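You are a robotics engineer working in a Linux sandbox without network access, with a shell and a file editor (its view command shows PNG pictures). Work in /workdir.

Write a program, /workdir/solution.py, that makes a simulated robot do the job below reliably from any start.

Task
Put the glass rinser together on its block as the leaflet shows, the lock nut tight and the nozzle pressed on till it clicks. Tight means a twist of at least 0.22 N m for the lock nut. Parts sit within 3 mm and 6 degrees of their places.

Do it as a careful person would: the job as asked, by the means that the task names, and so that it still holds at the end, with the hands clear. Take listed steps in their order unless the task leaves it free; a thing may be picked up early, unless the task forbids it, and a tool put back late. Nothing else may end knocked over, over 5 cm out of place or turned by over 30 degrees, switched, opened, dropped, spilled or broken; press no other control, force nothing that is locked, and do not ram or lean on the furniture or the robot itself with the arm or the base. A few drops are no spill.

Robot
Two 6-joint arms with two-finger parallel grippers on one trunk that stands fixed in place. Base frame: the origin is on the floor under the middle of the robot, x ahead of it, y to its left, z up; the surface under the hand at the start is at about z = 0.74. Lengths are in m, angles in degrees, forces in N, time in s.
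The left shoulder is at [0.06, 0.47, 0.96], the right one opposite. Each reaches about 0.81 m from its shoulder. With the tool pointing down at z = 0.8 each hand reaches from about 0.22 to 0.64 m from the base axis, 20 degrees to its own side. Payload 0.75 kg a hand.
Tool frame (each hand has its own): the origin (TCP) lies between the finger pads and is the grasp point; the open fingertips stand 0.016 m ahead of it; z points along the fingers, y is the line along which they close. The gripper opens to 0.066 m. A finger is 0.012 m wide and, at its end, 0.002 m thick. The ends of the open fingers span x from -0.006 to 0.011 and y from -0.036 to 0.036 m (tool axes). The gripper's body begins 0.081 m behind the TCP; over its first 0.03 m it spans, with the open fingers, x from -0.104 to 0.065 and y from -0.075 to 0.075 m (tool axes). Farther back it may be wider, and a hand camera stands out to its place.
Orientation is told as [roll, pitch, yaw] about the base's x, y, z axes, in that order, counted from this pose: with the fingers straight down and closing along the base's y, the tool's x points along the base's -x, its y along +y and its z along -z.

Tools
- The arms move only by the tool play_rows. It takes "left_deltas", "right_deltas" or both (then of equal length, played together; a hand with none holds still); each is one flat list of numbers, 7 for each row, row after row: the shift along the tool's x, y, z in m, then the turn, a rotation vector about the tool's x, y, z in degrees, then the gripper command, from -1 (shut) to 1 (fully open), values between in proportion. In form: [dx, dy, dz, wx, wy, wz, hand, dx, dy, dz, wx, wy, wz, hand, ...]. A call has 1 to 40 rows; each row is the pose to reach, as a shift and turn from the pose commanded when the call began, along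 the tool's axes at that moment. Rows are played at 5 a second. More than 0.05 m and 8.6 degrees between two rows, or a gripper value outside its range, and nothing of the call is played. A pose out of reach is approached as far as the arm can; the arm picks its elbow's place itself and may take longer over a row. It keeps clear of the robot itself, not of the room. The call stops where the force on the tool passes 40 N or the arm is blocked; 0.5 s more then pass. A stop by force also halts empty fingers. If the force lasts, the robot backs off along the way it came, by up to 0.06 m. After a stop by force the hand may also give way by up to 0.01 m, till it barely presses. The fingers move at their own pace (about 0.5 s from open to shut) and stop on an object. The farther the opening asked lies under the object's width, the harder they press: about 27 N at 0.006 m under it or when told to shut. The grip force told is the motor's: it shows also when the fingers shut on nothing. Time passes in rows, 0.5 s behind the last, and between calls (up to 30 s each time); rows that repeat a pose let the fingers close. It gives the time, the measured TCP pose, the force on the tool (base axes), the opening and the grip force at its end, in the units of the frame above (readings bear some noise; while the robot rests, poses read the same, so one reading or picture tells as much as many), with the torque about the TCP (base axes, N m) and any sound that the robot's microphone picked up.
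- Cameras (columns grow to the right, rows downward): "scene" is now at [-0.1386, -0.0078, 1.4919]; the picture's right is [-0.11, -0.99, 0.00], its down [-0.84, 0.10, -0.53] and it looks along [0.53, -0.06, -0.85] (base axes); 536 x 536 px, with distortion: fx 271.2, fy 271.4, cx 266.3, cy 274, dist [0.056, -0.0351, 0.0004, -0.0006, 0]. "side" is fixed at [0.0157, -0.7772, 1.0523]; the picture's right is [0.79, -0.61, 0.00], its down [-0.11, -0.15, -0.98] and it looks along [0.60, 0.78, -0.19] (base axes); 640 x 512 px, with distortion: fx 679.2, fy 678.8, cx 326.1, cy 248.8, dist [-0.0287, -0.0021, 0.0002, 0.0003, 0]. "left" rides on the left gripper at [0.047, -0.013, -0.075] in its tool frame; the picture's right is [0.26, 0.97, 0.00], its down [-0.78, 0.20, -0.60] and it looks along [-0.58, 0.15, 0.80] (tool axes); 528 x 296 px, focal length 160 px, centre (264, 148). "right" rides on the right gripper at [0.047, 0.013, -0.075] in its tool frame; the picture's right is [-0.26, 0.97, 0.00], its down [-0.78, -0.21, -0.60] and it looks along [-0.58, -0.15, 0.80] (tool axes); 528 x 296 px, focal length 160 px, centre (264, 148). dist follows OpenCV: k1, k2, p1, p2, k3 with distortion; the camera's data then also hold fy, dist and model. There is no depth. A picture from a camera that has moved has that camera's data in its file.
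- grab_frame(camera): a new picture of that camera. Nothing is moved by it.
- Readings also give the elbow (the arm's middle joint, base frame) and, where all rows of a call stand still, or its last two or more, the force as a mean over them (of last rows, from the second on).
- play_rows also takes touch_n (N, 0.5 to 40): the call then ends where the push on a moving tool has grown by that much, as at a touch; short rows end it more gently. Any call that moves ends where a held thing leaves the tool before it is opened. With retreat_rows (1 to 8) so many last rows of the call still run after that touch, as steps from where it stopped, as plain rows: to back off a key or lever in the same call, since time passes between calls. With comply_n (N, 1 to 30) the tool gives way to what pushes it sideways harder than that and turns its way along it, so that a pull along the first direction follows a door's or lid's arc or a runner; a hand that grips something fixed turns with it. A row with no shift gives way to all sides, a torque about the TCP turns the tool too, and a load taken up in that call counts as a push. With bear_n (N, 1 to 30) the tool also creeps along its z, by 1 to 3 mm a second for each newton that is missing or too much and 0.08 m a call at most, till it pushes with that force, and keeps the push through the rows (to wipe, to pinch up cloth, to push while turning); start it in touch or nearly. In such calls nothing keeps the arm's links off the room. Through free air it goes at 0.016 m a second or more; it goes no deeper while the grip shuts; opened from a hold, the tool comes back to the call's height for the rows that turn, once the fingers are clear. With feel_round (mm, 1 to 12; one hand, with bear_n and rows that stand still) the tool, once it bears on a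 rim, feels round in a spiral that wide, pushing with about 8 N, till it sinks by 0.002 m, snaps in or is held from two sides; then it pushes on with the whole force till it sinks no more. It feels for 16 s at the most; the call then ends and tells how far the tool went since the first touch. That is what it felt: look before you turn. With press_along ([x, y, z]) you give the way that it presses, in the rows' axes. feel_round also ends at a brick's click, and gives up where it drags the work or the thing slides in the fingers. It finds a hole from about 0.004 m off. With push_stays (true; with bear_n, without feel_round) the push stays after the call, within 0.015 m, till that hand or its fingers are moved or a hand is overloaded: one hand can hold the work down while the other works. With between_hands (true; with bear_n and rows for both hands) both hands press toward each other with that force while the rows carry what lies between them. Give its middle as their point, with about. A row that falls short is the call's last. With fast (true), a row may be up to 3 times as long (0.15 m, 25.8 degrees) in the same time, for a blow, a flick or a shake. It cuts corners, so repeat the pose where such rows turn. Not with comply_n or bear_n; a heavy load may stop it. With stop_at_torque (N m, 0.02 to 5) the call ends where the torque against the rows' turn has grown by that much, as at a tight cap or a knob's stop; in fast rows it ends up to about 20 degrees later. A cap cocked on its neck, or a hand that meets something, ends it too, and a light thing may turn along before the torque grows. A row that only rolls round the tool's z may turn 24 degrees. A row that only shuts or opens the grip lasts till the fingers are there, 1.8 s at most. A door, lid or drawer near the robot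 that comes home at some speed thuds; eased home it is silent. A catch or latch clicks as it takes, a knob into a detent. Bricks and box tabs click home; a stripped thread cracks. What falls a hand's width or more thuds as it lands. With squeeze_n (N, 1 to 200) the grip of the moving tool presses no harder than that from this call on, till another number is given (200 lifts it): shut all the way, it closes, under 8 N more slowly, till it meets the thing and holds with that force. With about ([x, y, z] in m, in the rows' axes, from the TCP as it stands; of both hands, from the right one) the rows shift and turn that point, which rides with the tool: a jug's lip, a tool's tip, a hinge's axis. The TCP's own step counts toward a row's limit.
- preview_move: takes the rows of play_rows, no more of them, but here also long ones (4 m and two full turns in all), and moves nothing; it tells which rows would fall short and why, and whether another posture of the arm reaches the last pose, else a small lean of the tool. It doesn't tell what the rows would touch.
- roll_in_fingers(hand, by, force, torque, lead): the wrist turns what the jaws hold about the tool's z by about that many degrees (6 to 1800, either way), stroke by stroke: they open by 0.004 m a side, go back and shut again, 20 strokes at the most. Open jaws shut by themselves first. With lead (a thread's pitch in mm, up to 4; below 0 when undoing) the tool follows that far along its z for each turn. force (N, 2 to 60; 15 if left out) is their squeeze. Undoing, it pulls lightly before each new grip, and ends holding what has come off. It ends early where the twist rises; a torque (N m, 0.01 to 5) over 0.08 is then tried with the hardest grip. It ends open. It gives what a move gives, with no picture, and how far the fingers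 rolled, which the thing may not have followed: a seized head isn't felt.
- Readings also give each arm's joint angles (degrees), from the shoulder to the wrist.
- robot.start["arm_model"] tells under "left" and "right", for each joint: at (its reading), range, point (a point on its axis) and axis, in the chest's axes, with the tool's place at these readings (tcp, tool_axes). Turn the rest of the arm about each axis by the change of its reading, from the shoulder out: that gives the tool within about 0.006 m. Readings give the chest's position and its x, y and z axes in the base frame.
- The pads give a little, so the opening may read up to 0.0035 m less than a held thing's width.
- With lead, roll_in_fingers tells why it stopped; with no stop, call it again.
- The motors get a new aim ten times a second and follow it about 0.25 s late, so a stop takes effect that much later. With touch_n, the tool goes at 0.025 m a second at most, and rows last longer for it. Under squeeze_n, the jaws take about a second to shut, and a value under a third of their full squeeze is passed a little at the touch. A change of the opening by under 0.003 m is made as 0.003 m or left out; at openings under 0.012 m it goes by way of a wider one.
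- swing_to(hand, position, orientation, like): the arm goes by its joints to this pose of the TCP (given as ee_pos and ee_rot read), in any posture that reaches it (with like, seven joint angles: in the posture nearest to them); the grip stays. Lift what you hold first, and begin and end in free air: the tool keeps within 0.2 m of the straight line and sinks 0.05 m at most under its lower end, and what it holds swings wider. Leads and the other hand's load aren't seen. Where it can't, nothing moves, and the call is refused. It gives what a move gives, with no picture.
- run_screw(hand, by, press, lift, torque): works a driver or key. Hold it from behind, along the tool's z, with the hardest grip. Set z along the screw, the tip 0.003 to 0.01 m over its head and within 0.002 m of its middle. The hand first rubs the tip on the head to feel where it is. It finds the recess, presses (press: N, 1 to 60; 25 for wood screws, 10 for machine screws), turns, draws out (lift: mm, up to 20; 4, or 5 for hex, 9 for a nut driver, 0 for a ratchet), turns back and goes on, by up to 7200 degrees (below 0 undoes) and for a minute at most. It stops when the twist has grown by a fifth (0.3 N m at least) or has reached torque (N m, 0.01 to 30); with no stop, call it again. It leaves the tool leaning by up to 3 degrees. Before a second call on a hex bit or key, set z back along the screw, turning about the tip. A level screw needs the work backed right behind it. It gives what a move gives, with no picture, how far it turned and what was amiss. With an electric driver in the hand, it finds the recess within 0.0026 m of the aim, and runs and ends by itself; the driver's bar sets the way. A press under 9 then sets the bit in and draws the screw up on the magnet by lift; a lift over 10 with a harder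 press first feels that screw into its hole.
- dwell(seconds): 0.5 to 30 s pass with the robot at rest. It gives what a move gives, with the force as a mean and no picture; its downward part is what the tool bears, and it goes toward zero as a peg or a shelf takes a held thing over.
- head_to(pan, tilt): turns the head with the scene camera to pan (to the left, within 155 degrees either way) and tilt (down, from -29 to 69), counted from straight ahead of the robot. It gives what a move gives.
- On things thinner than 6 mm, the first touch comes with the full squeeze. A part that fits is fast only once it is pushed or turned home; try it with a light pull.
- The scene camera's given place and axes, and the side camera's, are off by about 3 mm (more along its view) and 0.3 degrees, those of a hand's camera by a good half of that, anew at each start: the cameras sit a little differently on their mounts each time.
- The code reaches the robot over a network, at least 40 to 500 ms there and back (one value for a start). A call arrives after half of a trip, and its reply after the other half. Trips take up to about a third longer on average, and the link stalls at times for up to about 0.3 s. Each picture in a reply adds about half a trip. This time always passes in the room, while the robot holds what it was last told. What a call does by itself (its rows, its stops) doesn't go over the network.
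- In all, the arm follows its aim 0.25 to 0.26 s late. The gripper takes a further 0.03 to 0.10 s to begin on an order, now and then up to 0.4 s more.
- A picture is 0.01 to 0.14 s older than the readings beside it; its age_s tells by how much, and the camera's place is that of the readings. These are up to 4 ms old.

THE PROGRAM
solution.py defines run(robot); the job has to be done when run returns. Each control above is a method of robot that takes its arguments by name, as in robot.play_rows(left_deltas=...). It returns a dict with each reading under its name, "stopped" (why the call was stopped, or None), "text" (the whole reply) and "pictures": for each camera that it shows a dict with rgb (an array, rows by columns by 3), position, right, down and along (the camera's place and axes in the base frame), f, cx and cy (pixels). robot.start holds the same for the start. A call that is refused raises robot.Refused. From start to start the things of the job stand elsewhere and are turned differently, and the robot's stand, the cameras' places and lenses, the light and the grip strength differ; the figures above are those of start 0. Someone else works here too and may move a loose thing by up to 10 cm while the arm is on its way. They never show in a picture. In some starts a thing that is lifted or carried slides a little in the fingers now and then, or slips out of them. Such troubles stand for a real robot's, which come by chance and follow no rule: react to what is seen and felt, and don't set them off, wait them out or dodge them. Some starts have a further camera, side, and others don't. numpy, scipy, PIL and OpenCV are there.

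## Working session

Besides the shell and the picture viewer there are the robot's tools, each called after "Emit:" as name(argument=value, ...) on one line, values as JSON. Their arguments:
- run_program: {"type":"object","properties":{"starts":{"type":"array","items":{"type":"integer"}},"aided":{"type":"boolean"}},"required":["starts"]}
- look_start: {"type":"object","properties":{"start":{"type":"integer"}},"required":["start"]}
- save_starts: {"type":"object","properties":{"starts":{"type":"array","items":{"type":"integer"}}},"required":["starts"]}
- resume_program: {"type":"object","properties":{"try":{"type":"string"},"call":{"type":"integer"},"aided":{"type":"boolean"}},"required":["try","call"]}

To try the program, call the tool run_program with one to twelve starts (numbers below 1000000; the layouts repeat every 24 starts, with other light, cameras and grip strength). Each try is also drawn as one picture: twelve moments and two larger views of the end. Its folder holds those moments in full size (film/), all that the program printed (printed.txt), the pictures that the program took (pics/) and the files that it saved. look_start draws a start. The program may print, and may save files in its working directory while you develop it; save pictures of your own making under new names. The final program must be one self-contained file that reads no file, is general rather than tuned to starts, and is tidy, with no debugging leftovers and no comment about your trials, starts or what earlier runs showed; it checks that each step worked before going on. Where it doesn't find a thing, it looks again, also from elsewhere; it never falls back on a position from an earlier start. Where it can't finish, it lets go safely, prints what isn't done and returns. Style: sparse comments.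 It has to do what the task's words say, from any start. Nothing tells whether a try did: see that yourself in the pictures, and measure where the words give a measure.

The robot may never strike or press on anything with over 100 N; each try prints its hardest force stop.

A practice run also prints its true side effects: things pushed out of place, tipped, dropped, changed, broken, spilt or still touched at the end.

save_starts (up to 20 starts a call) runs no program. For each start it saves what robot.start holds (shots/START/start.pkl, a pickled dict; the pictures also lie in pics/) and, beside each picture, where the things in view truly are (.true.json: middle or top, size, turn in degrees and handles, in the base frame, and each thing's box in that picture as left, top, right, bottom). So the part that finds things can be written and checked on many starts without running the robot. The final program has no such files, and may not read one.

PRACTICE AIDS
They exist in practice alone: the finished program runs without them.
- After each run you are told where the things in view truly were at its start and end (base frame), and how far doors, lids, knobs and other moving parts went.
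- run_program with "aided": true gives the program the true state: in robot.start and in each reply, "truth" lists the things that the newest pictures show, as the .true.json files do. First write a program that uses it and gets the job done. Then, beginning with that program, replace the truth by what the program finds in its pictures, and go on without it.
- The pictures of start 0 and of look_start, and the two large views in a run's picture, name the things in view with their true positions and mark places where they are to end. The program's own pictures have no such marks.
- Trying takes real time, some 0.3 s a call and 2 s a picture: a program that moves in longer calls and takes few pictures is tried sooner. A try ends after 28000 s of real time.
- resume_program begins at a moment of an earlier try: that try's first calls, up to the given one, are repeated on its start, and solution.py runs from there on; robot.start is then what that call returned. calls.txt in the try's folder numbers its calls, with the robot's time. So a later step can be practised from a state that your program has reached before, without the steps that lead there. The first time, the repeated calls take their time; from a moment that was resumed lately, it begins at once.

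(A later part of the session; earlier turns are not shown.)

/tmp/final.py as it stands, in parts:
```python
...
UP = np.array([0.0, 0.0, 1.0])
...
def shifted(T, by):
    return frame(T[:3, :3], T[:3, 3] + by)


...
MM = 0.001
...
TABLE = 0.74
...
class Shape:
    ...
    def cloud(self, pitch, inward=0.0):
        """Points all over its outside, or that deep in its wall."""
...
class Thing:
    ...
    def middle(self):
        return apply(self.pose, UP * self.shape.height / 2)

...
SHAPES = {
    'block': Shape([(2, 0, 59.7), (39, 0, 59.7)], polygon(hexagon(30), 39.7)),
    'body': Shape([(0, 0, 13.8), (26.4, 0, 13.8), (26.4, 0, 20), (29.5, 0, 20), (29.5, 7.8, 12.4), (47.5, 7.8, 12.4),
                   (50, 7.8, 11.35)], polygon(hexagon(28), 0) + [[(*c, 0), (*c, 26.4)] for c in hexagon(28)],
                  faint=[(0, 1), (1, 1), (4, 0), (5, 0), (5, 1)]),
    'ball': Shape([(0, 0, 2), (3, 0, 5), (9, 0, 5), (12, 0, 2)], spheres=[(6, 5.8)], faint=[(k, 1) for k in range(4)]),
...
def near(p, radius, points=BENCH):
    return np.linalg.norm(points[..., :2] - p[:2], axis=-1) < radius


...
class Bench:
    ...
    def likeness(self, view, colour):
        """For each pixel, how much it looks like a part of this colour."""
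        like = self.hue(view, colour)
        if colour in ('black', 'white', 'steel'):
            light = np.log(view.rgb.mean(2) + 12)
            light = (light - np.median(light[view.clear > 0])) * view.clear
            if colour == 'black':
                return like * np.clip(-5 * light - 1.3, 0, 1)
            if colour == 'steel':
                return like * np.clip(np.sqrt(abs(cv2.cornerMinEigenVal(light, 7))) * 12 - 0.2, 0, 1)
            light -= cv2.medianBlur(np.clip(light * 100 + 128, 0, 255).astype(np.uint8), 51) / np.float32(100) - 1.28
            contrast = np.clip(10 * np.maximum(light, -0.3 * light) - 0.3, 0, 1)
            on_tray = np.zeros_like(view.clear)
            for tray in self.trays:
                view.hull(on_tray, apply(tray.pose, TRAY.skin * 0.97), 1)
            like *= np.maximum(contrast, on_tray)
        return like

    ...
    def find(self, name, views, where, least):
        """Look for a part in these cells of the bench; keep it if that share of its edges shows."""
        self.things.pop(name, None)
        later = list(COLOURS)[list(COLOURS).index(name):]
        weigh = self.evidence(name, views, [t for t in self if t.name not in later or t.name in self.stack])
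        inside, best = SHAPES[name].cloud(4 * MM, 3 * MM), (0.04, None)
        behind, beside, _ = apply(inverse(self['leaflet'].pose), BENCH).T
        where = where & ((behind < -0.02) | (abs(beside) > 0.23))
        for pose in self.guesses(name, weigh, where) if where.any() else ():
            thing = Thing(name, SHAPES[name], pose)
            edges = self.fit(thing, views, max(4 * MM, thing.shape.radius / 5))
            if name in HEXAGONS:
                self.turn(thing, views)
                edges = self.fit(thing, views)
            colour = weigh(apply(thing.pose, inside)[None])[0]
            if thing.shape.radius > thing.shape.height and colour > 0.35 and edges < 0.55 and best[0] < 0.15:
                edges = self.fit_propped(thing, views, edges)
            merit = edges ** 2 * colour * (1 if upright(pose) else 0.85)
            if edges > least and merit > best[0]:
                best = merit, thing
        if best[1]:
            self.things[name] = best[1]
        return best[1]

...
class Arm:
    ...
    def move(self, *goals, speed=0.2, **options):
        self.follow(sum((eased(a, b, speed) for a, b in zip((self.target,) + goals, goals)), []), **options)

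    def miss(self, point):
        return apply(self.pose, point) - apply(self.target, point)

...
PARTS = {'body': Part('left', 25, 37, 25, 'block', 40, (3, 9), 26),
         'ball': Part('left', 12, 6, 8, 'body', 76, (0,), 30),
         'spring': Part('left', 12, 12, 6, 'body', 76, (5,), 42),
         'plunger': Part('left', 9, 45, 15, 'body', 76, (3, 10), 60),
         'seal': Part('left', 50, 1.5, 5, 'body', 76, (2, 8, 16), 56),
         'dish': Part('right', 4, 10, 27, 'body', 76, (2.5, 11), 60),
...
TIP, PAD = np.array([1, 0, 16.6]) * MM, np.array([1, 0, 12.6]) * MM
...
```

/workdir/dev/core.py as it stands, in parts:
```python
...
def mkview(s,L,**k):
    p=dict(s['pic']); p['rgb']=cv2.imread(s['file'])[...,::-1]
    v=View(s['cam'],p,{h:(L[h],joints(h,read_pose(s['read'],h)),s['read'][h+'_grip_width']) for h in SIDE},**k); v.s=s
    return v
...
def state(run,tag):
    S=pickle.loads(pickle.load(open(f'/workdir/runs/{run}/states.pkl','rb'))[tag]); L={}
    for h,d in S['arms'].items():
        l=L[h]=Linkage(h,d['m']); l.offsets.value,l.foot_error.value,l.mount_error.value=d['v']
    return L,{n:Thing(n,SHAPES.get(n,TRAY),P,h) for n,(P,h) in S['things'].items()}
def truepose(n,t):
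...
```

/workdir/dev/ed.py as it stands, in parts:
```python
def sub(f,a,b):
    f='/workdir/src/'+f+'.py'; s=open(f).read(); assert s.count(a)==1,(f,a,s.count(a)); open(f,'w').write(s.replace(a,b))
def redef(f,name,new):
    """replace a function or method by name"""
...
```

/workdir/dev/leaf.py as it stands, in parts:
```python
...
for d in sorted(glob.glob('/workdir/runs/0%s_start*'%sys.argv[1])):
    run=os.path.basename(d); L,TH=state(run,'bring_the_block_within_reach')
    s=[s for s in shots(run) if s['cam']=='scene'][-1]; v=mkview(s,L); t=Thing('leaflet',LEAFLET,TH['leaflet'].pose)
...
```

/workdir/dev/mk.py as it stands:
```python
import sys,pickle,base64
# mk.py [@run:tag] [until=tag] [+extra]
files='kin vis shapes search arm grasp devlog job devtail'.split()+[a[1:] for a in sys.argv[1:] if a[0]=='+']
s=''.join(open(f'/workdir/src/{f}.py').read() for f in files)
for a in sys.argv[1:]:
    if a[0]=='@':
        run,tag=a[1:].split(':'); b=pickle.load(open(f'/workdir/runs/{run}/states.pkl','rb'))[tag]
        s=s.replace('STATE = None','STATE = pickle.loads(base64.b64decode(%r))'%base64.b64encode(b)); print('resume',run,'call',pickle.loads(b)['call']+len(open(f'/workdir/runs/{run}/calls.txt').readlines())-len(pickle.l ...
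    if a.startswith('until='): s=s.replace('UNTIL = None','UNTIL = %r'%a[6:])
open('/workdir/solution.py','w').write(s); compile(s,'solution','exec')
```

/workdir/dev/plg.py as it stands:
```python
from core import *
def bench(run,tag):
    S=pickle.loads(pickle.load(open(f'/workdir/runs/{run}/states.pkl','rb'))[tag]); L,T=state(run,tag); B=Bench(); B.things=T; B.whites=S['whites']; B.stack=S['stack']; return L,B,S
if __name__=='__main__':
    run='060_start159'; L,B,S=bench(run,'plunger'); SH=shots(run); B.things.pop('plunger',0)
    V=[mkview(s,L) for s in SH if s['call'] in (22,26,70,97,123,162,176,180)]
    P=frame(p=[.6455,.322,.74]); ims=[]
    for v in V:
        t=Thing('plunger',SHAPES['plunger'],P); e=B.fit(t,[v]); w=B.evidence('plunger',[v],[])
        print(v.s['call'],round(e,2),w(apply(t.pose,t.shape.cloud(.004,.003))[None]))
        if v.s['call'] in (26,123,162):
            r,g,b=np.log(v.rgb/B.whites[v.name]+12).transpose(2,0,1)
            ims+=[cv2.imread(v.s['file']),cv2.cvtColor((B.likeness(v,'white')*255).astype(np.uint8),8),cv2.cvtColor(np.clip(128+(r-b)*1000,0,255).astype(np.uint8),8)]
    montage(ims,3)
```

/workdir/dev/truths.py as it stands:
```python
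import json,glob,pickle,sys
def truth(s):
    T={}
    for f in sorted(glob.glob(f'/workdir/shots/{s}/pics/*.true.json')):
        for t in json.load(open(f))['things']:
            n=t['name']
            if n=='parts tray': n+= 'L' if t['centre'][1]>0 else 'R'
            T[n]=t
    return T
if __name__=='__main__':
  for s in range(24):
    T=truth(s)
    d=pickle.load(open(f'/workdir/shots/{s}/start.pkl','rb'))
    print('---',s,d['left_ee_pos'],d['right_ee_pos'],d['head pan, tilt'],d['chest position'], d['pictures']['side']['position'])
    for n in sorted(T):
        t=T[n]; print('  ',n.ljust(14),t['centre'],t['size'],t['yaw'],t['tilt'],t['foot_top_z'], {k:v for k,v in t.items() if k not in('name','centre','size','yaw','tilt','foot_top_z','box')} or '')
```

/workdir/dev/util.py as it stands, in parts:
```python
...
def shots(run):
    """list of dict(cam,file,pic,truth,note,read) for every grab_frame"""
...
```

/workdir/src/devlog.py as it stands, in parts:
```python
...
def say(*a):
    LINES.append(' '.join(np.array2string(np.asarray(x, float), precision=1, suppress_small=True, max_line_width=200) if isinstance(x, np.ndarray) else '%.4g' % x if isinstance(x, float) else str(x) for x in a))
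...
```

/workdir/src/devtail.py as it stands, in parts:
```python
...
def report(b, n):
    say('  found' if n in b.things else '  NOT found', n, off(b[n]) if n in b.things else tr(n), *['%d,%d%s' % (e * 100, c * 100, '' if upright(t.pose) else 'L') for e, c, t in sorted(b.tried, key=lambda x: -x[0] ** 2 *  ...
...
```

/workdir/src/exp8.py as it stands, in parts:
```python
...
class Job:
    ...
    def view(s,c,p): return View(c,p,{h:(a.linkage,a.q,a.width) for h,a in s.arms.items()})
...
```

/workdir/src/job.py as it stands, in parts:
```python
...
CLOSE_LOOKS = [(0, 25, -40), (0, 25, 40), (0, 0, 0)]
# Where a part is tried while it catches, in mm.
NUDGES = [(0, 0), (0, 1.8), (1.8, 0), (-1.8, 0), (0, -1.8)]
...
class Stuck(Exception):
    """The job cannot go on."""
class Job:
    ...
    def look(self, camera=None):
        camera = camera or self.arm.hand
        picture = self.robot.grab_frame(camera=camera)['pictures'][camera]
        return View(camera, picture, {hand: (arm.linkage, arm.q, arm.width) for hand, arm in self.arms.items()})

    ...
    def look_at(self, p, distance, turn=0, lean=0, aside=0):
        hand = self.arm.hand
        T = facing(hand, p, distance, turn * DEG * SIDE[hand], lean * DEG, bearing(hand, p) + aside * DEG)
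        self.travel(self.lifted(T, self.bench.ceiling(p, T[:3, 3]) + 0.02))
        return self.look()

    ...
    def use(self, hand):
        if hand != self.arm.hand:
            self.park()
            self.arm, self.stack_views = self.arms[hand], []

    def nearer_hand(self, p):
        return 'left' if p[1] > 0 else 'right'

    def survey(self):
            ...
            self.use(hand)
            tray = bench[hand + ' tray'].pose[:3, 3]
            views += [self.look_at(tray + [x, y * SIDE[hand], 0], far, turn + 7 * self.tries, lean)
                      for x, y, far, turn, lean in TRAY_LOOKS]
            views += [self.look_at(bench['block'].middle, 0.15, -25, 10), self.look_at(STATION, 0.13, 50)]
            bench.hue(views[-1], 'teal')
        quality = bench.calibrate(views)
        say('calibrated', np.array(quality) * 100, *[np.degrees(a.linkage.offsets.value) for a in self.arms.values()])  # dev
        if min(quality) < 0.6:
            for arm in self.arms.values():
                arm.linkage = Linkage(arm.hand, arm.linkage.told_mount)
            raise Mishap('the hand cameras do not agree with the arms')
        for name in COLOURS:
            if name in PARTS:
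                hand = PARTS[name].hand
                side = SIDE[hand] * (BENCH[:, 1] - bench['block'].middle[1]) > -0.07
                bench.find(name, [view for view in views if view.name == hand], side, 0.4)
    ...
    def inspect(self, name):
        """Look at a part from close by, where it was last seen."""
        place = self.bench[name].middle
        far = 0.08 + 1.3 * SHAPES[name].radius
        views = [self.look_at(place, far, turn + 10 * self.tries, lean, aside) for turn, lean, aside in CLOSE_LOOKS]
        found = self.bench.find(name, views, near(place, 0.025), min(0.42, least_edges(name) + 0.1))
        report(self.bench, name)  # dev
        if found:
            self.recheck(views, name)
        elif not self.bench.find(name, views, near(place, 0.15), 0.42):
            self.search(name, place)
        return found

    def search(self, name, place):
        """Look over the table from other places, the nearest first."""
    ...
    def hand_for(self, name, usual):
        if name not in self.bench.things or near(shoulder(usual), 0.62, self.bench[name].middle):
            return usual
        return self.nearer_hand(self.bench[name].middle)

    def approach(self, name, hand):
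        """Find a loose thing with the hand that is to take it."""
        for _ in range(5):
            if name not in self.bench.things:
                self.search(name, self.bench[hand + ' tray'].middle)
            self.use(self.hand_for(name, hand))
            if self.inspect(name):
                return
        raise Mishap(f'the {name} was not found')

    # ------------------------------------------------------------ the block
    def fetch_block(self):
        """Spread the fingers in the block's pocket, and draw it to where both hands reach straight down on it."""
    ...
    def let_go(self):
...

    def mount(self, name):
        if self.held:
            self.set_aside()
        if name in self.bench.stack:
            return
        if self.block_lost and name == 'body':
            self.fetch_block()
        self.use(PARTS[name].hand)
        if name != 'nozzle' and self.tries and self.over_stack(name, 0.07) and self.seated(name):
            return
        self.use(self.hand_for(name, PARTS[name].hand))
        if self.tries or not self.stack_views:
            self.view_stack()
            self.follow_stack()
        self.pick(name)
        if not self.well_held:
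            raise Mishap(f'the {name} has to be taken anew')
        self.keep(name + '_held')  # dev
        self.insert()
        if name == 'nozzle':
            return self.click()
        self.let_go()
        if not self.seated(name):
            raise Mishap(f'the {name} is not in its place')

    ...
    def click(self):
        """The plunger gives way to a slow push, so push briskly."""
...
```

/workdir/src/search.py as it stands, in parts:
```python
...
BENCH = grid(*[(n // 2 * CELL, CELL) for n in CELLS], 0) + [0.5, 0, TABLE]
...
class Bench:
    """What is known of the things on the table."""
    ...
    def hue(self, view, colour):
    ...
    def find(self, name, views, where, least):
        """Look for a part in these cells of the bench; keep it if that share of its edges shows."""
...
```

View /workdir/dev/m.png

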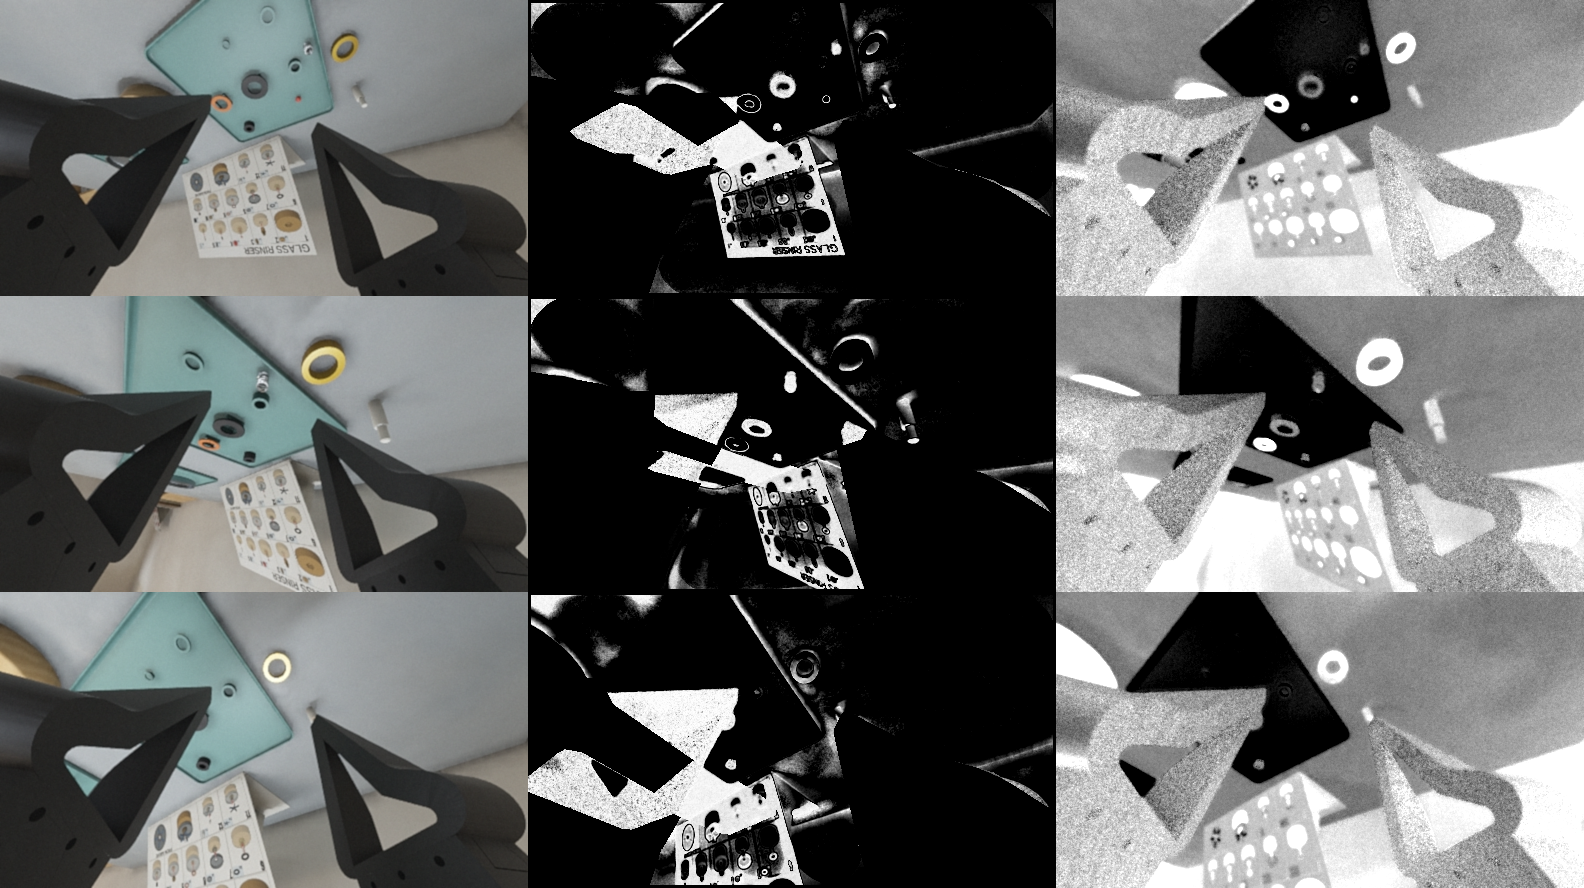

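```bash
cd /workdir/dev; cat > plg2.py <<'E'
from plg import *
old=Bench.likeness
def mk(wl,k):
  def new(self, view, colour):
    if colour!='white': return old(self,view,colour)
    like=self.hue(view,colour)
    r,_,b=np.log(cv2.GaussianBlur(view.rgb,(0,0),1)+12).transpose(2,0,1)
    warm=cv2.morphologyEx(r-b,cv2.MORPH_TOPHAT,np.ones((k,k)))
    return np.maximum(old(self,view,colour)*wl,like*np.clip(25*warm-0.4,0,1))
  return new
for run in sys.argv[1:]:
    run=os.path.basename(run)
    try: L,B,S=bench(run,'bring_the_block_within_reach')
    except Exception: continue
    T=S['truth']['plunger']
    if T['centre'][2]>.769: continue
    V=[mkview(s,L) for s in shots(run) if s['call']<=S['call'] and s['cam']=='left'][-7:]
    out=[]
    for f in (old,mk(1,21),mk(.5,21)):
        Bench.likeness=f; B.find('plunger',V,BENCH[:,1]>B['block'].middle[1]-.07,.4)
        tr=[(e*e*c,e,c) for e,c,t in B.tried if np.linalg.norm(t.middle-T['centre'])<.012]; fa=[(e*e*c,e,c) for e,c,t in B.tried if np.linalg.norm((t.middle-T['centre'])[:2])>=.04]
        out.append('%3d,%2d vs %2d,%2d'%tuple(100*x for x in (*max(tr+[(0,0,0)])[1:],*max(fa+[(0,0,0)])[1:])))
    print(run,T['tilt'],' | '.join(out),flush=True)
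E
(python3 plg2.py ../runs/060_* ../runs/054_* > o1.txt 2>&1 &  python3 plg2.py ../runs/05[012]_* > o2.txt 2>&1; wait); cat o1.txt o2.txt
```

```text
060_start150 0   0, 0 vs 11,78 |   0, 0 vs 11,78 |  68,46 vs 32,34
060_start154 0   0, 0 vs 12,80 |  75,82 vs 12,80 |  75,78 vs 30,41
060_start156 0   0, 0 vs 42,70 |   0, 0 vs 42,70 |  76,70 vs 43,35
060_start157 0   0, 0 vs 38,69 |   0, 0 vs 38,69 |  63,59 vs 38,36
060_start158 90   0, 0 vs 43,72 |   0, 0 vs 43,72 |  71,49 vs 36,43
060_start159 0   0, 0 vs 31,71 |   0, 0 vs 31,71 |  70,72 vs  0, 0
054_start133 0   0, 0 vs 36,68 |   0, 0 vs 36,68 |  72,71 vs  3,42
Traceback (most recent call last):
  File "/workdir/dev/plg2.py", line 17, in <module>
    V=[mkview(s,L) for s in shots(run) if s['call']<=S['call'] and s['cam']=='left'][-7:]
                            ~~~~~^^^^^
  File "/workdir/dev/util.py", line 40, in shots
    f=files[len(out)]; c=k['camera']; assert c in f
                                             ^^^^^^
AssertionError
050_start102 0   0, 0 vs 39,63 |   0, 0 vs 39,63 |  64,66 vs 42,34
050_start106 0   0, 0 vs 10,76 |   0, 0 vs 10,76 |  67,73 vs 27,37
050_start108 0   0, 0 vs 34,69 |   0, 0 vs 34,69 |  76,69 vs 37,38
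050_start110 90   0, 0 vs 39,70 |   0, 0 vs 39,70 |  60,44 vs 36,44
051_start109 0   0, 0 vs 29,65 |   0, 0 vs 29,65 |  75,68 vs  6,41
051_start111 0   0, 0 vs 40,71 |   0, 0 vs 40,71 |   0, 0 vs 40,35
051_start114 0   0, 0 vs 35,81 |   0, 0 vs 35,81 |  74,76 vs 47,46
051_start115 0   0, 0 vs 18,73 |   0, 0 vs 18,73 |  65,46 vs 35,39
051_start125 0   0, 0 vs 46,71 |   0, 0 vs 46,71 |  78,51 vs 39,37
052_start126 0   0, 0 vs 10,80 |   0, 0 vs 10,80 |  56,73 vs 24,43
052_start130 0   0, 0 vs 17,75 |  66,78 vs 17,75 |  67,75 vs 34,36
052_start132 0   0, 0 vs 37,74 |   0, 0 vs 37,74 |  71,69 vs 39,38
052_start134 90   0, 0 vs 37,69 |   0, 0 vs 37,69 |  67,61 vs 30,41
052_start141 0   0, 0 vs 40,56 |   0, 0 vs 40,56 |  77,69 vs 32,36
052_start143 0   0, 0 vs 37,69 |   0, 0 vs 37,69 |  72,74 vs 33,37
```

```bash
cd /workdir/dev; sed -i "s/return L,{n:Thing(n,SHAPES.get(n,TRAY),P,h)/return L,{n:Thing(n,SHAPES.get(n,LEAFLET if n=='leaflet' else TRAY),P,h)/" core.py
sed -i "s/^    V=\[mkview(s,L) for s in shots(run) if s\['call'\]<=S\['call'\] and s\['cam'\]=='left'\]\[-7:\]/    if run.endswith('135'): continue\n&/; s/mk(1,21),mk(.5,21)/mk(1,21),mk(.5,21),mk(.5,31)/" plg2.py
(python3 plg2.py ../runs/060_* ../runs/054_* > o1.txt 2>&1 &  python3 plg2.py ../runs/05[012]_* > o2.txt 2>&1; wait); cat o1.txt o2.txt
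```

```text
060_start150 0  69,53 vs 21,44 |  68,65 vs 21,44 |  68,46 vs 43,32 |  69,53 vs 20,24
060_start154 0  75,61 vs 18,35 |  75,82 vs  0, 0 |  75,78 vs  0, 0 |  75,79 vs  0, 0
060_start156 0  76,47 vs 40,42 |  76,81 vs 40,42 |  76,70 vs  0, 0 |  76,74 vs  0, 0
060_start157 0  63,68 vs 22,40 |  63,83 vs 22,37 |  63,59 vs 31,32 |  63,62 vs 40,25
060_start158 90  69,61 vs 10,39 |  69,64 vs 10,39 |  71,49 vs  0, 0 |  71,52 vs  0, 0
060_start159 0   0, 0 vs 34,48 |  70,77 vs 34,48 |  70,72 vs 35,36 |  70,73 vs 35,36
054_start133 0  72,39 vs 32,34 |  72,76 vs 32,34 |  72,71 vs  0, 0 |  72,71 vs  0, 0
054_start138 0  71,53 vs 38,33 |  71,84 vs  0, 0 |  71,72 vs 21,33 |  71,75 vs 31,20
054_start139 0  69,71 vs 25,32 |  69,81 vs 25,32 |  69,53 vs 25,29 |  69,57 vs 37,25
054_start149 0  76,42 vs 31,43 |  76,69 vs 31,43 |  76,66 vs  0, 0 |  76,67 vs 55,37
050_start102 0  64,71 vs 30,28 |  64,77 vs 23,41 |  64,66 vs 24,35 |  64,66 vs 24,36
050_start106 0  66,54 vs 24,41 |  67,73 vs 24,41 |  67,73 vs  0, 0 |  67,73 vs  0, 0
050_start108 0  76,39 vs 29,35 |  76,76 vs 29,35 |  76,69 vs  0, 0 |  77,70 vs  0, 0
050_start110 90  62,50 vs 24,30 |  60,61 vs 24,33 |  60,44 vs  0, 0 |  60,45 vs 32,27
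051_start109 0  75,37 vs 27,45 |  75,70 vs 27,45 |  75,68 vs  0, 0 |  75,68 vs  0, 0
051_start111 0  68,74 vs 32,35 |  68,78 vs  0, 0 |  68,42 vs 42,21 |  68,43 vs 42,21
051_start114 0  73,58 vs  0, 0 |  74,82 vs  0, 0 |  74,76 vs  0, 0 |  74,77 vs 31,20
051_start115 0  65,65 vs 25,35 |  65,72 vs 40,40 |  65,46 vs 40,35 |  66,53 vs 34,51
051_start125 0  78,61 vs 33,35 |  78,72 vs 33,35 |  78,51 vs 51,18 |  78,54 vs 51,18
052_start126 0  56,72 vs 24,39 |  56,75 vs 24,39 |  56,73 vs 38,39 |  56,74 vs 38,39
052_start130 0  66,58 vs 26,38 |  66,78 vs 23,47 |  67,75 vs  0, 0 |  67,76 vs  0, 0
052_start132 0  71,36 vs 36,50 |  72,78 vs 36,50 |  71,69 vs  0, 0 |  71,70 vs  0, 0
052_start134 90  70,61 vs 19,38 |  70,63 vs  0,37 |  67,61 vs  0, 0 |  67,62 vs 33,25
052_start141 0  77,39 vs 28,45 |  77,76 vs 28,45 |  77,69 vs 29,26 |  77,70 vs  0, 0
052_start143 0  72,49 vs 29,35 |  72,81 vs 18,39 |  72,74 vs  0, 0 |  72,76 vs  0, 0
```

```bash
cd /workdir/dev; awk '/STATE boot /{p=1} p{print}' ../runs/060_start155/dev.txt | grep -v settle | cut -c1-215 | head -60;  grep -B6 -A3 'held thing left' ../runs/060_start153/dev.txt | cut -c1-200 | head -20
```

```text
STATE boot 447 t 1048
  widest 0.8348 [-0.  -0.6  0. ]
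  stack body 0.768 at [336   5 791] err [ 3.3 -1.9  0. ] tilt 0/0 yawerr 6
  stack plunger 0.7138 at [337   5 827] err [ 3.5 -2.   0. ] tilt 3/3
  stack dish 0.8276 at [336   4 810] err [ 3.5 -1.3  0. ] tilt 0/0
  stack washer 0.8064 at [336   5 805] err [ 3.1 -1.6  0.5] tilt 0/0
  stack nut 0.8768 at [336   5 813] err [ 3.1 -1.9  0. ] tilt 0/0
  found boot at [472 312 752] err [ 4.2 -1.2  0.1] tilt 0/0 90,76 41,57L 39,57L
  hold cost 1.992 clear, slant, lean, q5, opening, pad 5.18 0 0 68.95 39 [ 0. -0.  9.]
  over boot 0.8708 at [472 312 752] err [ 4.1 -1.   0.1] tilt 0/0
  flats boot [25.1 24.8 25.3 25.7 25.5 25.5] 0.1794 err 1.952 [ 2.4 -0.3  2. ]
  at boot at [475 310 752] err [ 3.6 -0.6  0.1] tilt 0/0
  grip 23.1 4.7
  in hand [-0.3 -0.1  0.9  0.4 -2.   0. ] 0.8305 at [475 309 777] err [ 4.1 -1.2 -1.2] tilt 2/0
STATE boot_held 486 t 1125
  in hand [ 0.4 -0.2  0.8  0.2  2.3  0. ] 0.6559 at [338   0 873] err [ 3.2 -1.3  1.2] tilt 2/5
  in hand [ 0.2 -0.1  1.4 -0.2  2.5  0. ] 0.7547 at [338   0 872] err [ 4.  -0.8  0.4] tilt 0/3
WAY [ 1.9 -0.1  0. ] [ 1.5  0.3 95.9] [3.2 0. ]
  in hand [-0.1 -0.1  1.9  0.3  3.4  0. ] 0.5882 at [336   5 831] err [ 3.8 -1.8  0.2] tilt 1/2
  down 13 short 0.2469 [-1.2  0.3  0.8] [-0.1, -0.9, 0.8] <boot [336, 5, 831] [822, 840] t2 y-127.0> <plunger [337, 5, 827] [799, 854] t2 y-10.0>
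TRIAL 80 None 1 | 1 0 14 2 -2 2 | 1 -1 14 0 -2 2 | 1 -1 14 0 -2 2 | [ 1.2 -0.6 79. ] [-0.6 -0.4 -0.2]
  in hand [-0.2 -0.2 -2.8 -0.  -1.   0. ] 0.8 at [337   3 851] err [ 2.9 -1.   1.2] tilt 1/0
  in hand [ 0.1  0.  -0.1  0.2  0.5 -0. ] 0.6125 at [336   5 828] err [ 3.3 -1.8  0.4] tilt 1/1
  down 13 short -2.499 [-1.6  0.1 -2.6] [-1.1, 2.1, 1.2] <boot [336, 5, 828] [819, 836] t1 y-127.0> <plunger [337, 4, 827] [799, 854] t2 y-9.0>
TRIAL 78.5 3 2 | 2 -1 14 1 -3 7 | 1 -1 14 3 -3 2 | 1 -1 14 3 -3 2 | [ 3.4 -2.2 79.3] [-1.3 -2.   3.9]
  in hand [ 1.6  0.   0.6  0.9 -3.   0. ] 0.716 at [335   3 851] err [ 3.  -0.9  0.8] tilt 3/2
  in hand [-0.7  0.1  0.  -0.1  4.5  0. ] 0.6111 at [337   5 830] err [ 3.8 -1.6  0.3] tilt 5/2
  down 13 short -0.6151 [-0.4  0.5 -0.6] [-0.7, 0.2, 0.7] <boot [337, 5, 830] [821, 838] t2 y-127.0> <plunger [337, 5, 827] [799, 854] t4 y-8.0>
TRIAL None None 0 | 1 0 17 2 -3 4 | 1 0 14 0 -2 3 | 1 0 14 0 -2 3 | [ 1.3  0.9 82.3] [-0.4  0.5 -0.6]
  in hand [-1.2 -0.1 -4.7 -0.5 -2.1  0. ] 0.8287 at [338   2 856] err [ 2.8 -1.3  0.3] tilt 2/0
  in hand [ 0.  -0.1  0.  -0.2  0.8  0. ] 0.625 at [336   3 831] err [ 3.1 -1.2  0.7] tilt 0/1
  down 13 short 0.7234 [-1.8 -1.2  0.8] [0.2, -1.3, 1.8] <boot [336, 3, 831] [823, 839] t1 y-126.0> <plunger [336, 4, 827] [799, 854] t3 y-11.0>
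TRIAL 80 3 1 | 2 -1 14 2 -2 4 | 2 -1 14 0 -2 4 | 2 -1 14 0 -2 4 | [ 2.2 -0.  80. ] [-2.5 -1.1  0.5]
  in hand [ 0.3 -0.4  1.6 -0.3  3.1  0. ] 0.3678 at [339   0 853] err [-0.5  3.1 -5.1] tilt 3/1
  in hand [-0.7 -0.8  3.7  0.   4.1  0. ] 0.3664 at [339   0 853] err [-0.4  2.2 -7.1] tilt 4/1
  in hand [ 0.1 -0.3  0.9 -0.4  2.9  0. ] 0.3646 at [340   0 840] err [-0.5  2.1 -5.8] tilt 3/1
  in hand [  1.6   0.3  -7.8  -0.1 -22.8  -0. ] 0.4162 at [340   0 840] err [0.8 1.3 4.3] tilt 23/1
  down 13 short 3.3 [-1.  -1.1  4.3] [0.0, -0.2, 4.6] <boot [340, 0, 840] [832, 849] t1 y-125.0> <plunger [337, 3, 823] [795, 851] t5 y-6.0>
TRIAL 78.5 None 2 | 3 -4 18 2 -3 3 | 3 -2 19 1 -3 1 | 3 -2 19 1 -3 1 | [-0.1 -0.3 77.4] [-1.3 -0.7  2.3]
  in hand [ 0.6 -0.1  0.3 -0.1  4.4  0. ] 0.3171 at [337   1 857] err [ 0.8  2.6 -7.5] tilt 4/1
  in hand [ 2.3 -0.1  9.2  0.2 -4.5  0. ] 0.4156 at [337   1 857] err [  0.4   3.3 -16.1] tilt 4/1
  in hand [-0.2 -0.2  0.1  0.4 -0.5  0. ] 0.4179 at [339   1 839] err [ 1.2  0.9 -7.6] tilt 1/3
  in hand [-0.9 -0.2  3.2  0.4  5.6 -0. ] 0.3988 at [339   1 839] err [  1.3   0.8 -10.9] tilt 6/3
  down 13 short 0.4384 [-0.7 -0.9  0.5] [0.5, -0.4, 2.3] <boot [339, 1, 839] [830, 848] t3 y-125.0> <plunger [337, 3, 815] [788, 843] t3 y7.0>
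TRIAL None 3 0 | 4 -1 25 3 -3 3 | 1 0 13 7 -2 1 | 1 0 13 7 -2 1 | [ 1.4  0.8 82.4] [-2.2 -0.  -0.5]
  in hand [-1.4 -0.1 -2.1 -0.   3.9  0. ] 0.7625 at [335   5 844] err [ 3.1 -1.   1.2] tilt 5/6
  in hand [-0.1  0.1 -0.5 -0.7 -4.2 -0. ] 0.7702 at [341   1 841] err [ 3.1 -1.4  0.8] tilt 6/5
  down 13 short 10.91 [ 2.8 -3.1 10.1] [2.4, -0.6, 9.2] <boot [341, 1, 841] [832, 850] t5 y-125.0> <plunger [341, 1, 829] [802, 856] t2 y2.0>
CAUGHT boot
  in hand [ 0.1  0.  -0.9 -0.9 -4.8 -0. ] 0.7879 at [338   3 852] err [ 3.1 -0.6  1. ] tilt 5/5
  in hand [-0.  -0.  -2.6 -0.9 -5.6 -0. ] 0.7925 at [342   2 841] err [ 3.  -1.   0.9] tilt 2/2
  down 13 short 10.96 [ 3.9 -3.7  9.1] [1.0, -1.5, 10.5] <boot [342, 2, 841] [832, 849] t2 y-125.0> <plunger [341, 1, 829] [802, 856] t2 y-5.0>
CAUGHT boot
  in hand [-0.1  0.  -2.7 -1.  -6.6 -0. ] 0.7986 at [339   4 852] err [ 3.2 -0.6  0.9] tilt 2/1
  in hand [ 0.4 -0.   0.3  0.   1.2 -0. ] 0.1624 at [340   3 841] err [ 2.7 -0.7 -8.1] tilt 7/2
  in hand [-0.2 -0.  -8.  -0.3 -8.8  0. ] 0.5937 at [340   3 841] err [ 3.4 -1.5  0.7] tilt 3/2
  down 13 short 10.78 [ 0.6 -1.4  5.4] [-3.1, 5.3, 7.1] <boot [340, 3, 841] [832, 850] t2 y-126.0> <plunger [340, 1, 829] [802, 856] t3 y-3.0>
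CAUGHT boot
  in hand [ 0.   0.  -0.1 -0.5 -0.3 -0. ] 0.7875 at [340   3 855] err [ 3.2 -0.9  1.1] tilt 2/2
  in hand [ 0.4  0.  -0.7 -0.4 -2.6 -0. ] 0.6459 at [339   2 841] err [ 3.4 -1.4  1.6] tilt 4/5
    settle [0.4 0.1 1.5] trim [ 0.1 -0.4  0.7]
  in hand [ 0.4 -0.2  2.  -0.5  3.9  0. ] 0.6719 at [345   6 831] err [-1.1  3.8 -0.5] tilt 5/6
  down 13 short -0.3462 [-0.1 -1.1  1.5] [1.8, -1.6, 3.4] <boot [345, 6, 831] [821, 840] t6 y135.0> <plunger [345, 6, 826] [799, 854] t5 y96.0>
TRIAL 80 3 2 | 1 1 15 6 -1 3 | 0 0 14 4 -2 2 | 0 0 14 4 -2 2 | [ 0.7  1.7 79.5] [-0.6 -2.1  2.3]
    settle [1.  0.5 1.3] trim [-0.4 -0.6 -0. ]
    settle [-0.2 -0.  -0.6] trim [-0.3 -0.6  0.3]
   ! 521 stopped in row 8 (left hand): the held thing left the tool; the commanded pose is now the measured one
MISHAP stopped in row 8 (left hand): the held thing left the tool; the commanded pose is now the measured one
  SEATED? boot 0.7381 0.7381 tint 0.8371291 high -0.2043 at [345   6 827] err [-1.2  2.8 -0.3] tilt 1/0
  widest 0.7861 [ 0.1 -0.2 -0. ]
  stack plunger 0.7171 at [345   6 827] err [-1.1  3.1 -0. ] tilt 4/4
```

```bash
cd /workdir/src; cat > /tmp/e.py <<'E'
exec(open('../dev/ed.py').read())
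sub('search', """            contrast = np.clip(10 * np.maximum(light, -0.3 * light) - 0.3, 0, 1)
""", """            # On the grey table, a white part may stand out only by its warmer tone.
            r, _, b = np.log(cv2.GaussianBlur(view.rgb, (0, 0), 1) + 12).transpose(2, 0, 1)
            warmth = cv2.morphologyEx(r - b, cv2.MORPH_TOPHAT, np.ones((21, 21)))
            contrast = np.clip(np.maximum(10 * np.maximum(light, -0.3 * light) - 0.3, 25 * warmth - 0.4), 0, 1)
""")
sub('search', "inside, best = SHAPES[name].cloud(4 * MM, 3 * MM), (0.04, None)", "inside, best = SHAPES[name].cloud(4 * MM, 3 * MM), (0.1 if name == 'plunger' else 0.04, None)")
sub('job', """        elif not self.bench.find(name, views, near(place, 0.15), 0.42):
            self.search(name, place)
        return found
""", """        else:
            self.bench.find(name, views, near(place, 0.15), 0.42)
        return found
""")
sub('job', '"""Look at a part from close by, where it was last seen."""', '"""Look from close by whether a part is where it was last seen. If it shows elsewhere, it is noted there."""')
redef('job', 'search', '''    def search(self, name, spot, turn):
        self.use(self.nearer_hand(spot))
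        views = [self.look_at(spot, 0.17, turn + aside + 10 * self.tries) for aside in (-30, 30)]
        self.bench.find(name, views, near(spot, 0.22), 0.5)
        say('  search', spot * 1e3); report(self.bench, name)  # dev
''')
redef('job', 'approach', '''    def approach(self, name, hand):
        """Find a loose thing with the hand that is to take it. If it is not where it was, search the table for it."""
        place = self.bench[name if name in self.bench.things else hand + ' tray'].middle
        for turn, spot in product((0, -20), sorted(SEARCH_SPOTS, key=lambda spot: np.linalg.norm(spot - place))):
            for _ in range(3):
                if name in self.bench.things:
                    self.use(self.hand_for(name, hand))
                    if self.inspect(name):
                        return
            self.search(name, spot, turn)
        raise Stuck(f'the {name} is nowhere to be seen')
''')
sub('job', "# Where a part is tried while it catches", "SEARCH_SPOTS = [np.array([x, y, TABLE]) for x in (0.3, 0.42, 0.53, 0.64) for y in np.arange(-0.5, 0.51, 0.2)]\n# Where a part is tried while it catches")
sub('job', """    def mount(self, name):""", '''    def set_down(self):
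        """Lower the boot till it rests on the nut. If it were dropped, it could cock in the nut's bore."""
        arm = self.arm
        for _ in range(3):
            high = (arm.pose @ self.held.pose)[2, 3] - TABLE - PARTS['boot'].seat * MM
            say('  set down', high / MM)  # dev
            if high > 0:
                arm.move(shifted(arm.target, -UP * min(high + 0.5 * MM, 4 * MM)), speed=0.008)
        self.look(); say('  rests', arm.miss(PAD) / MM, tr('boot'))  # dev

    def mount(self, name):''')
sub('job', """            return self.click()
        self.let_go()""", """            return self.click()
        if name == 'boot':
            self.set_down()
        self.let_go()""")
E
python3 /tmp/e.py; sed -n '/def inspect/,/the block$/p' job.py; python3 ../dev/final.py | tail -5; python3 ../dev/mk.py; grep -h -A1 'do not agree\|calibrated' ../runs/060_start150/dev.txt | cut -c1-200; grep -h calibrated ../runs/0[56]*/dev.txt | awk '{print $2,$3}' | tr -d '[]' | sort -n | head -5; cat ../dev/ed.py
```

```text
    def inspect(self, name):
        """Look from close by whether a part is where it was last seen. If it shows elsewhere, it is noted there."""
        place = self.bench[name].middle
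        far = 0.08 + 1.3 * SHAPES[name].radius
        views = [self.look_at(place, far, turn + 10 * self.tries, lean, aside) for turn, lean, aside in CLOSE_LOOKS]
        found = self.bench.find(name, views, near(place, 0.025), min(0.42, least_edges(name) + 0.1))
        report(self.bench, name)  # dev
        if found:
            self.recheck(views, name)
        else:
            self.bench.find(name, views, near(place, 0.15), 0.42)
        return found

    def search(self, name, spot, turn):
        self.use(self.nearer_hand(spot))
        views = [self.look_at(spot, 0.17, turn + aside + 10 * self.tries) for aside in (-30, 30)]
        self.bench.find(name, views, near(spot, 0.22), 0.5)
        say('  search', spot * 1e3); report(self.bench, name)  # dev

    def hand_for(self, name, usual):
        if name not in self.bench.things or near(shoulder(usual), 0.62, self.bench[name].middle):
            return usual
        return self.nearer_hand(self.bench[name].middle)

    def approach(self, name, hand):
        """Find a loose thing with the hand that is to take it. If it is not where it was, search the table for it."""
        place = self.bench[name if name in self.bench.things else hand + ' tray'].middle
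        for turn, spot in product((0, -20), sorted(SEARCH_SPOTS, key=lambda spot: np.linalg.norm(spot - place))):
            for _ in range(3):
                if name in self.bench.things:
                    self.use(self.hand_for(name, hand))
                    if self.inspect(name):
                        return
            self.search(name, spot, turn)
        raise Stuck(f'the {name} is nowhere to be seen')

    # ------------------------------------------------------------ the block
undefined mishap 1680
1715 lines; over 125: []
calibrated [59.5 51.5] [-1.5 -0.1 -0.5  3.   0.1 -2.8] [-0.5 -0.3 -0.7  1.8  1.   2.5]
MISHAP the hand cameras do not agree with the arms
calibrated [86.2 77.5] [-1.  -0.1 -0.3  2.8 -0.2 -2.5] [-0.5  0.  -0.5  1.9  0.5  2.6]
  found dish at [ 593 -165  754] err [ 1.2  1.4 -0.6] tilt 0/0 65,53
53.3 58.7
59.5 51.5
63.7 78.6
78.3 89.4
78.5 84.3
def sub(f,a,b):
    f='/workdir/src/'+f+'.py'; s=open(f).read(); assert s.count(a)==1,(f,a,s.count(a)); open(f,'w').write(s.replace(a,b))
def redef(f,name,new):
    """replace a function or method by name"""
    import re
    f='/workdir/src/'+f+'.py'; L=open(f).read().split('\n'); i=[k for k,l in enumerate(L) if re.match(r'\s*def %s\('%name,l)]; assert len(i)==1,(name,i); i=i[0]
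    ind=len(L[i])-len(L[i].lstrip()); j=i+1
    while j<len(L) and (not L[j].strip() or len(L[j])-len(L[j].lstrip())>ind): j+=1
    while not L[j-1].strip(): j-=1
    if not new:
        while j<len(L)-1 and not L[j].strip(): j+=1
    open(f,'w').write('\n'.join(L[:i]+(new.strip('\n').split('\n') if new else [])+L[j:]))
```

```bash
cd /workdir/src; grep -l 'calibrated \[63.7' ../runs/0[56]*/dev.txt; grep -h -A14 'calibrated \[63.7' ../runs/0[56]*/dev.txt | cut -c1-140;  grep -h calibrated ../runs/0[456]*/dev.txt | awk '{print $3,$2}' | tr -d '[]' | sort -n | head -8 | tr '\n' ';'
```

```text
../runs/052_start126/dev.txt
calibrated [63.7 78.6] [-1.2  0.2 -0.1  2.8 -0.3 -2.7] [-0.4 -0.1 -0.6  2.   0.8  2.5]
  found dish at [ 593 -165  754] err [-0.7  0.8 -0.2] tilt 0/0 70,57
  found star at [472 -73 760] err [1.5 6.6 0.3] tilt 0/0 74,34 41,23 19,16
  found body at [458 235 769] err [-0.9  0.6 -1. ] tilt 0/0 yawerr -1 72,56 31,39L 30,41L
  found nut at [619 404 750] err [-5.3 -0.4 -0.5] tilt 0/0 64,71 10,32 7,32
  found washer at [538 229 754] err [-1.6  0.3  0.1] tilt 0/0 84,62 64,62 13,13
  found ball at [645 462 746] err [-8.2 -2.4 -0.1] tilt 0/0 61,48 32,33
  found seal at [538 307 755] err [-0.3 -0.3 -8.4] tilt 0/0 70,77 51,70 22,27
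  found boot at [472 462 748] err [-1.1 -0.6 -0.2] tilt 0/0 40,76 24,40L 21,55L
  found plunger at [419 438 767] err [-0.6 -0.6 -0.3] tilt 0/0 47,72 28,44 14,32
  found nozzle at [ 463 -185  756] err [-0.7 -0.2 -0.4] tilt 0/0 74,49 36,31L 36,26L
  found spring at [647 293 753] err [-3.8 -1.  -3.1] tilt 90/0 57,58L 51,67 53,58L
STATE bring_the_block_within_reach 34 t 66
  found block at [492  81 760] err [-1.7 -0.1 -0.4] tilt 0/0 yawerr -1 85,77
  over block 0.5935 at [492  81 760] err [-1.1  0.1 -0.4] tilt 0/0 yawerr -1
51.5 59.5;58.7 53.3;77.5 86.2;78.2 84.1;78.6 63.7;79.7 86.9;80.1 85.8;81.3 86.7;
```

```bash
cd /workdir/src; sed -i 's/if min(quality) < 0.6:/if min(quality) < 0.72 - 0.03 * self.tries:/' job.py; python3 ../dev/mk.py
```

```text
(no output)
```

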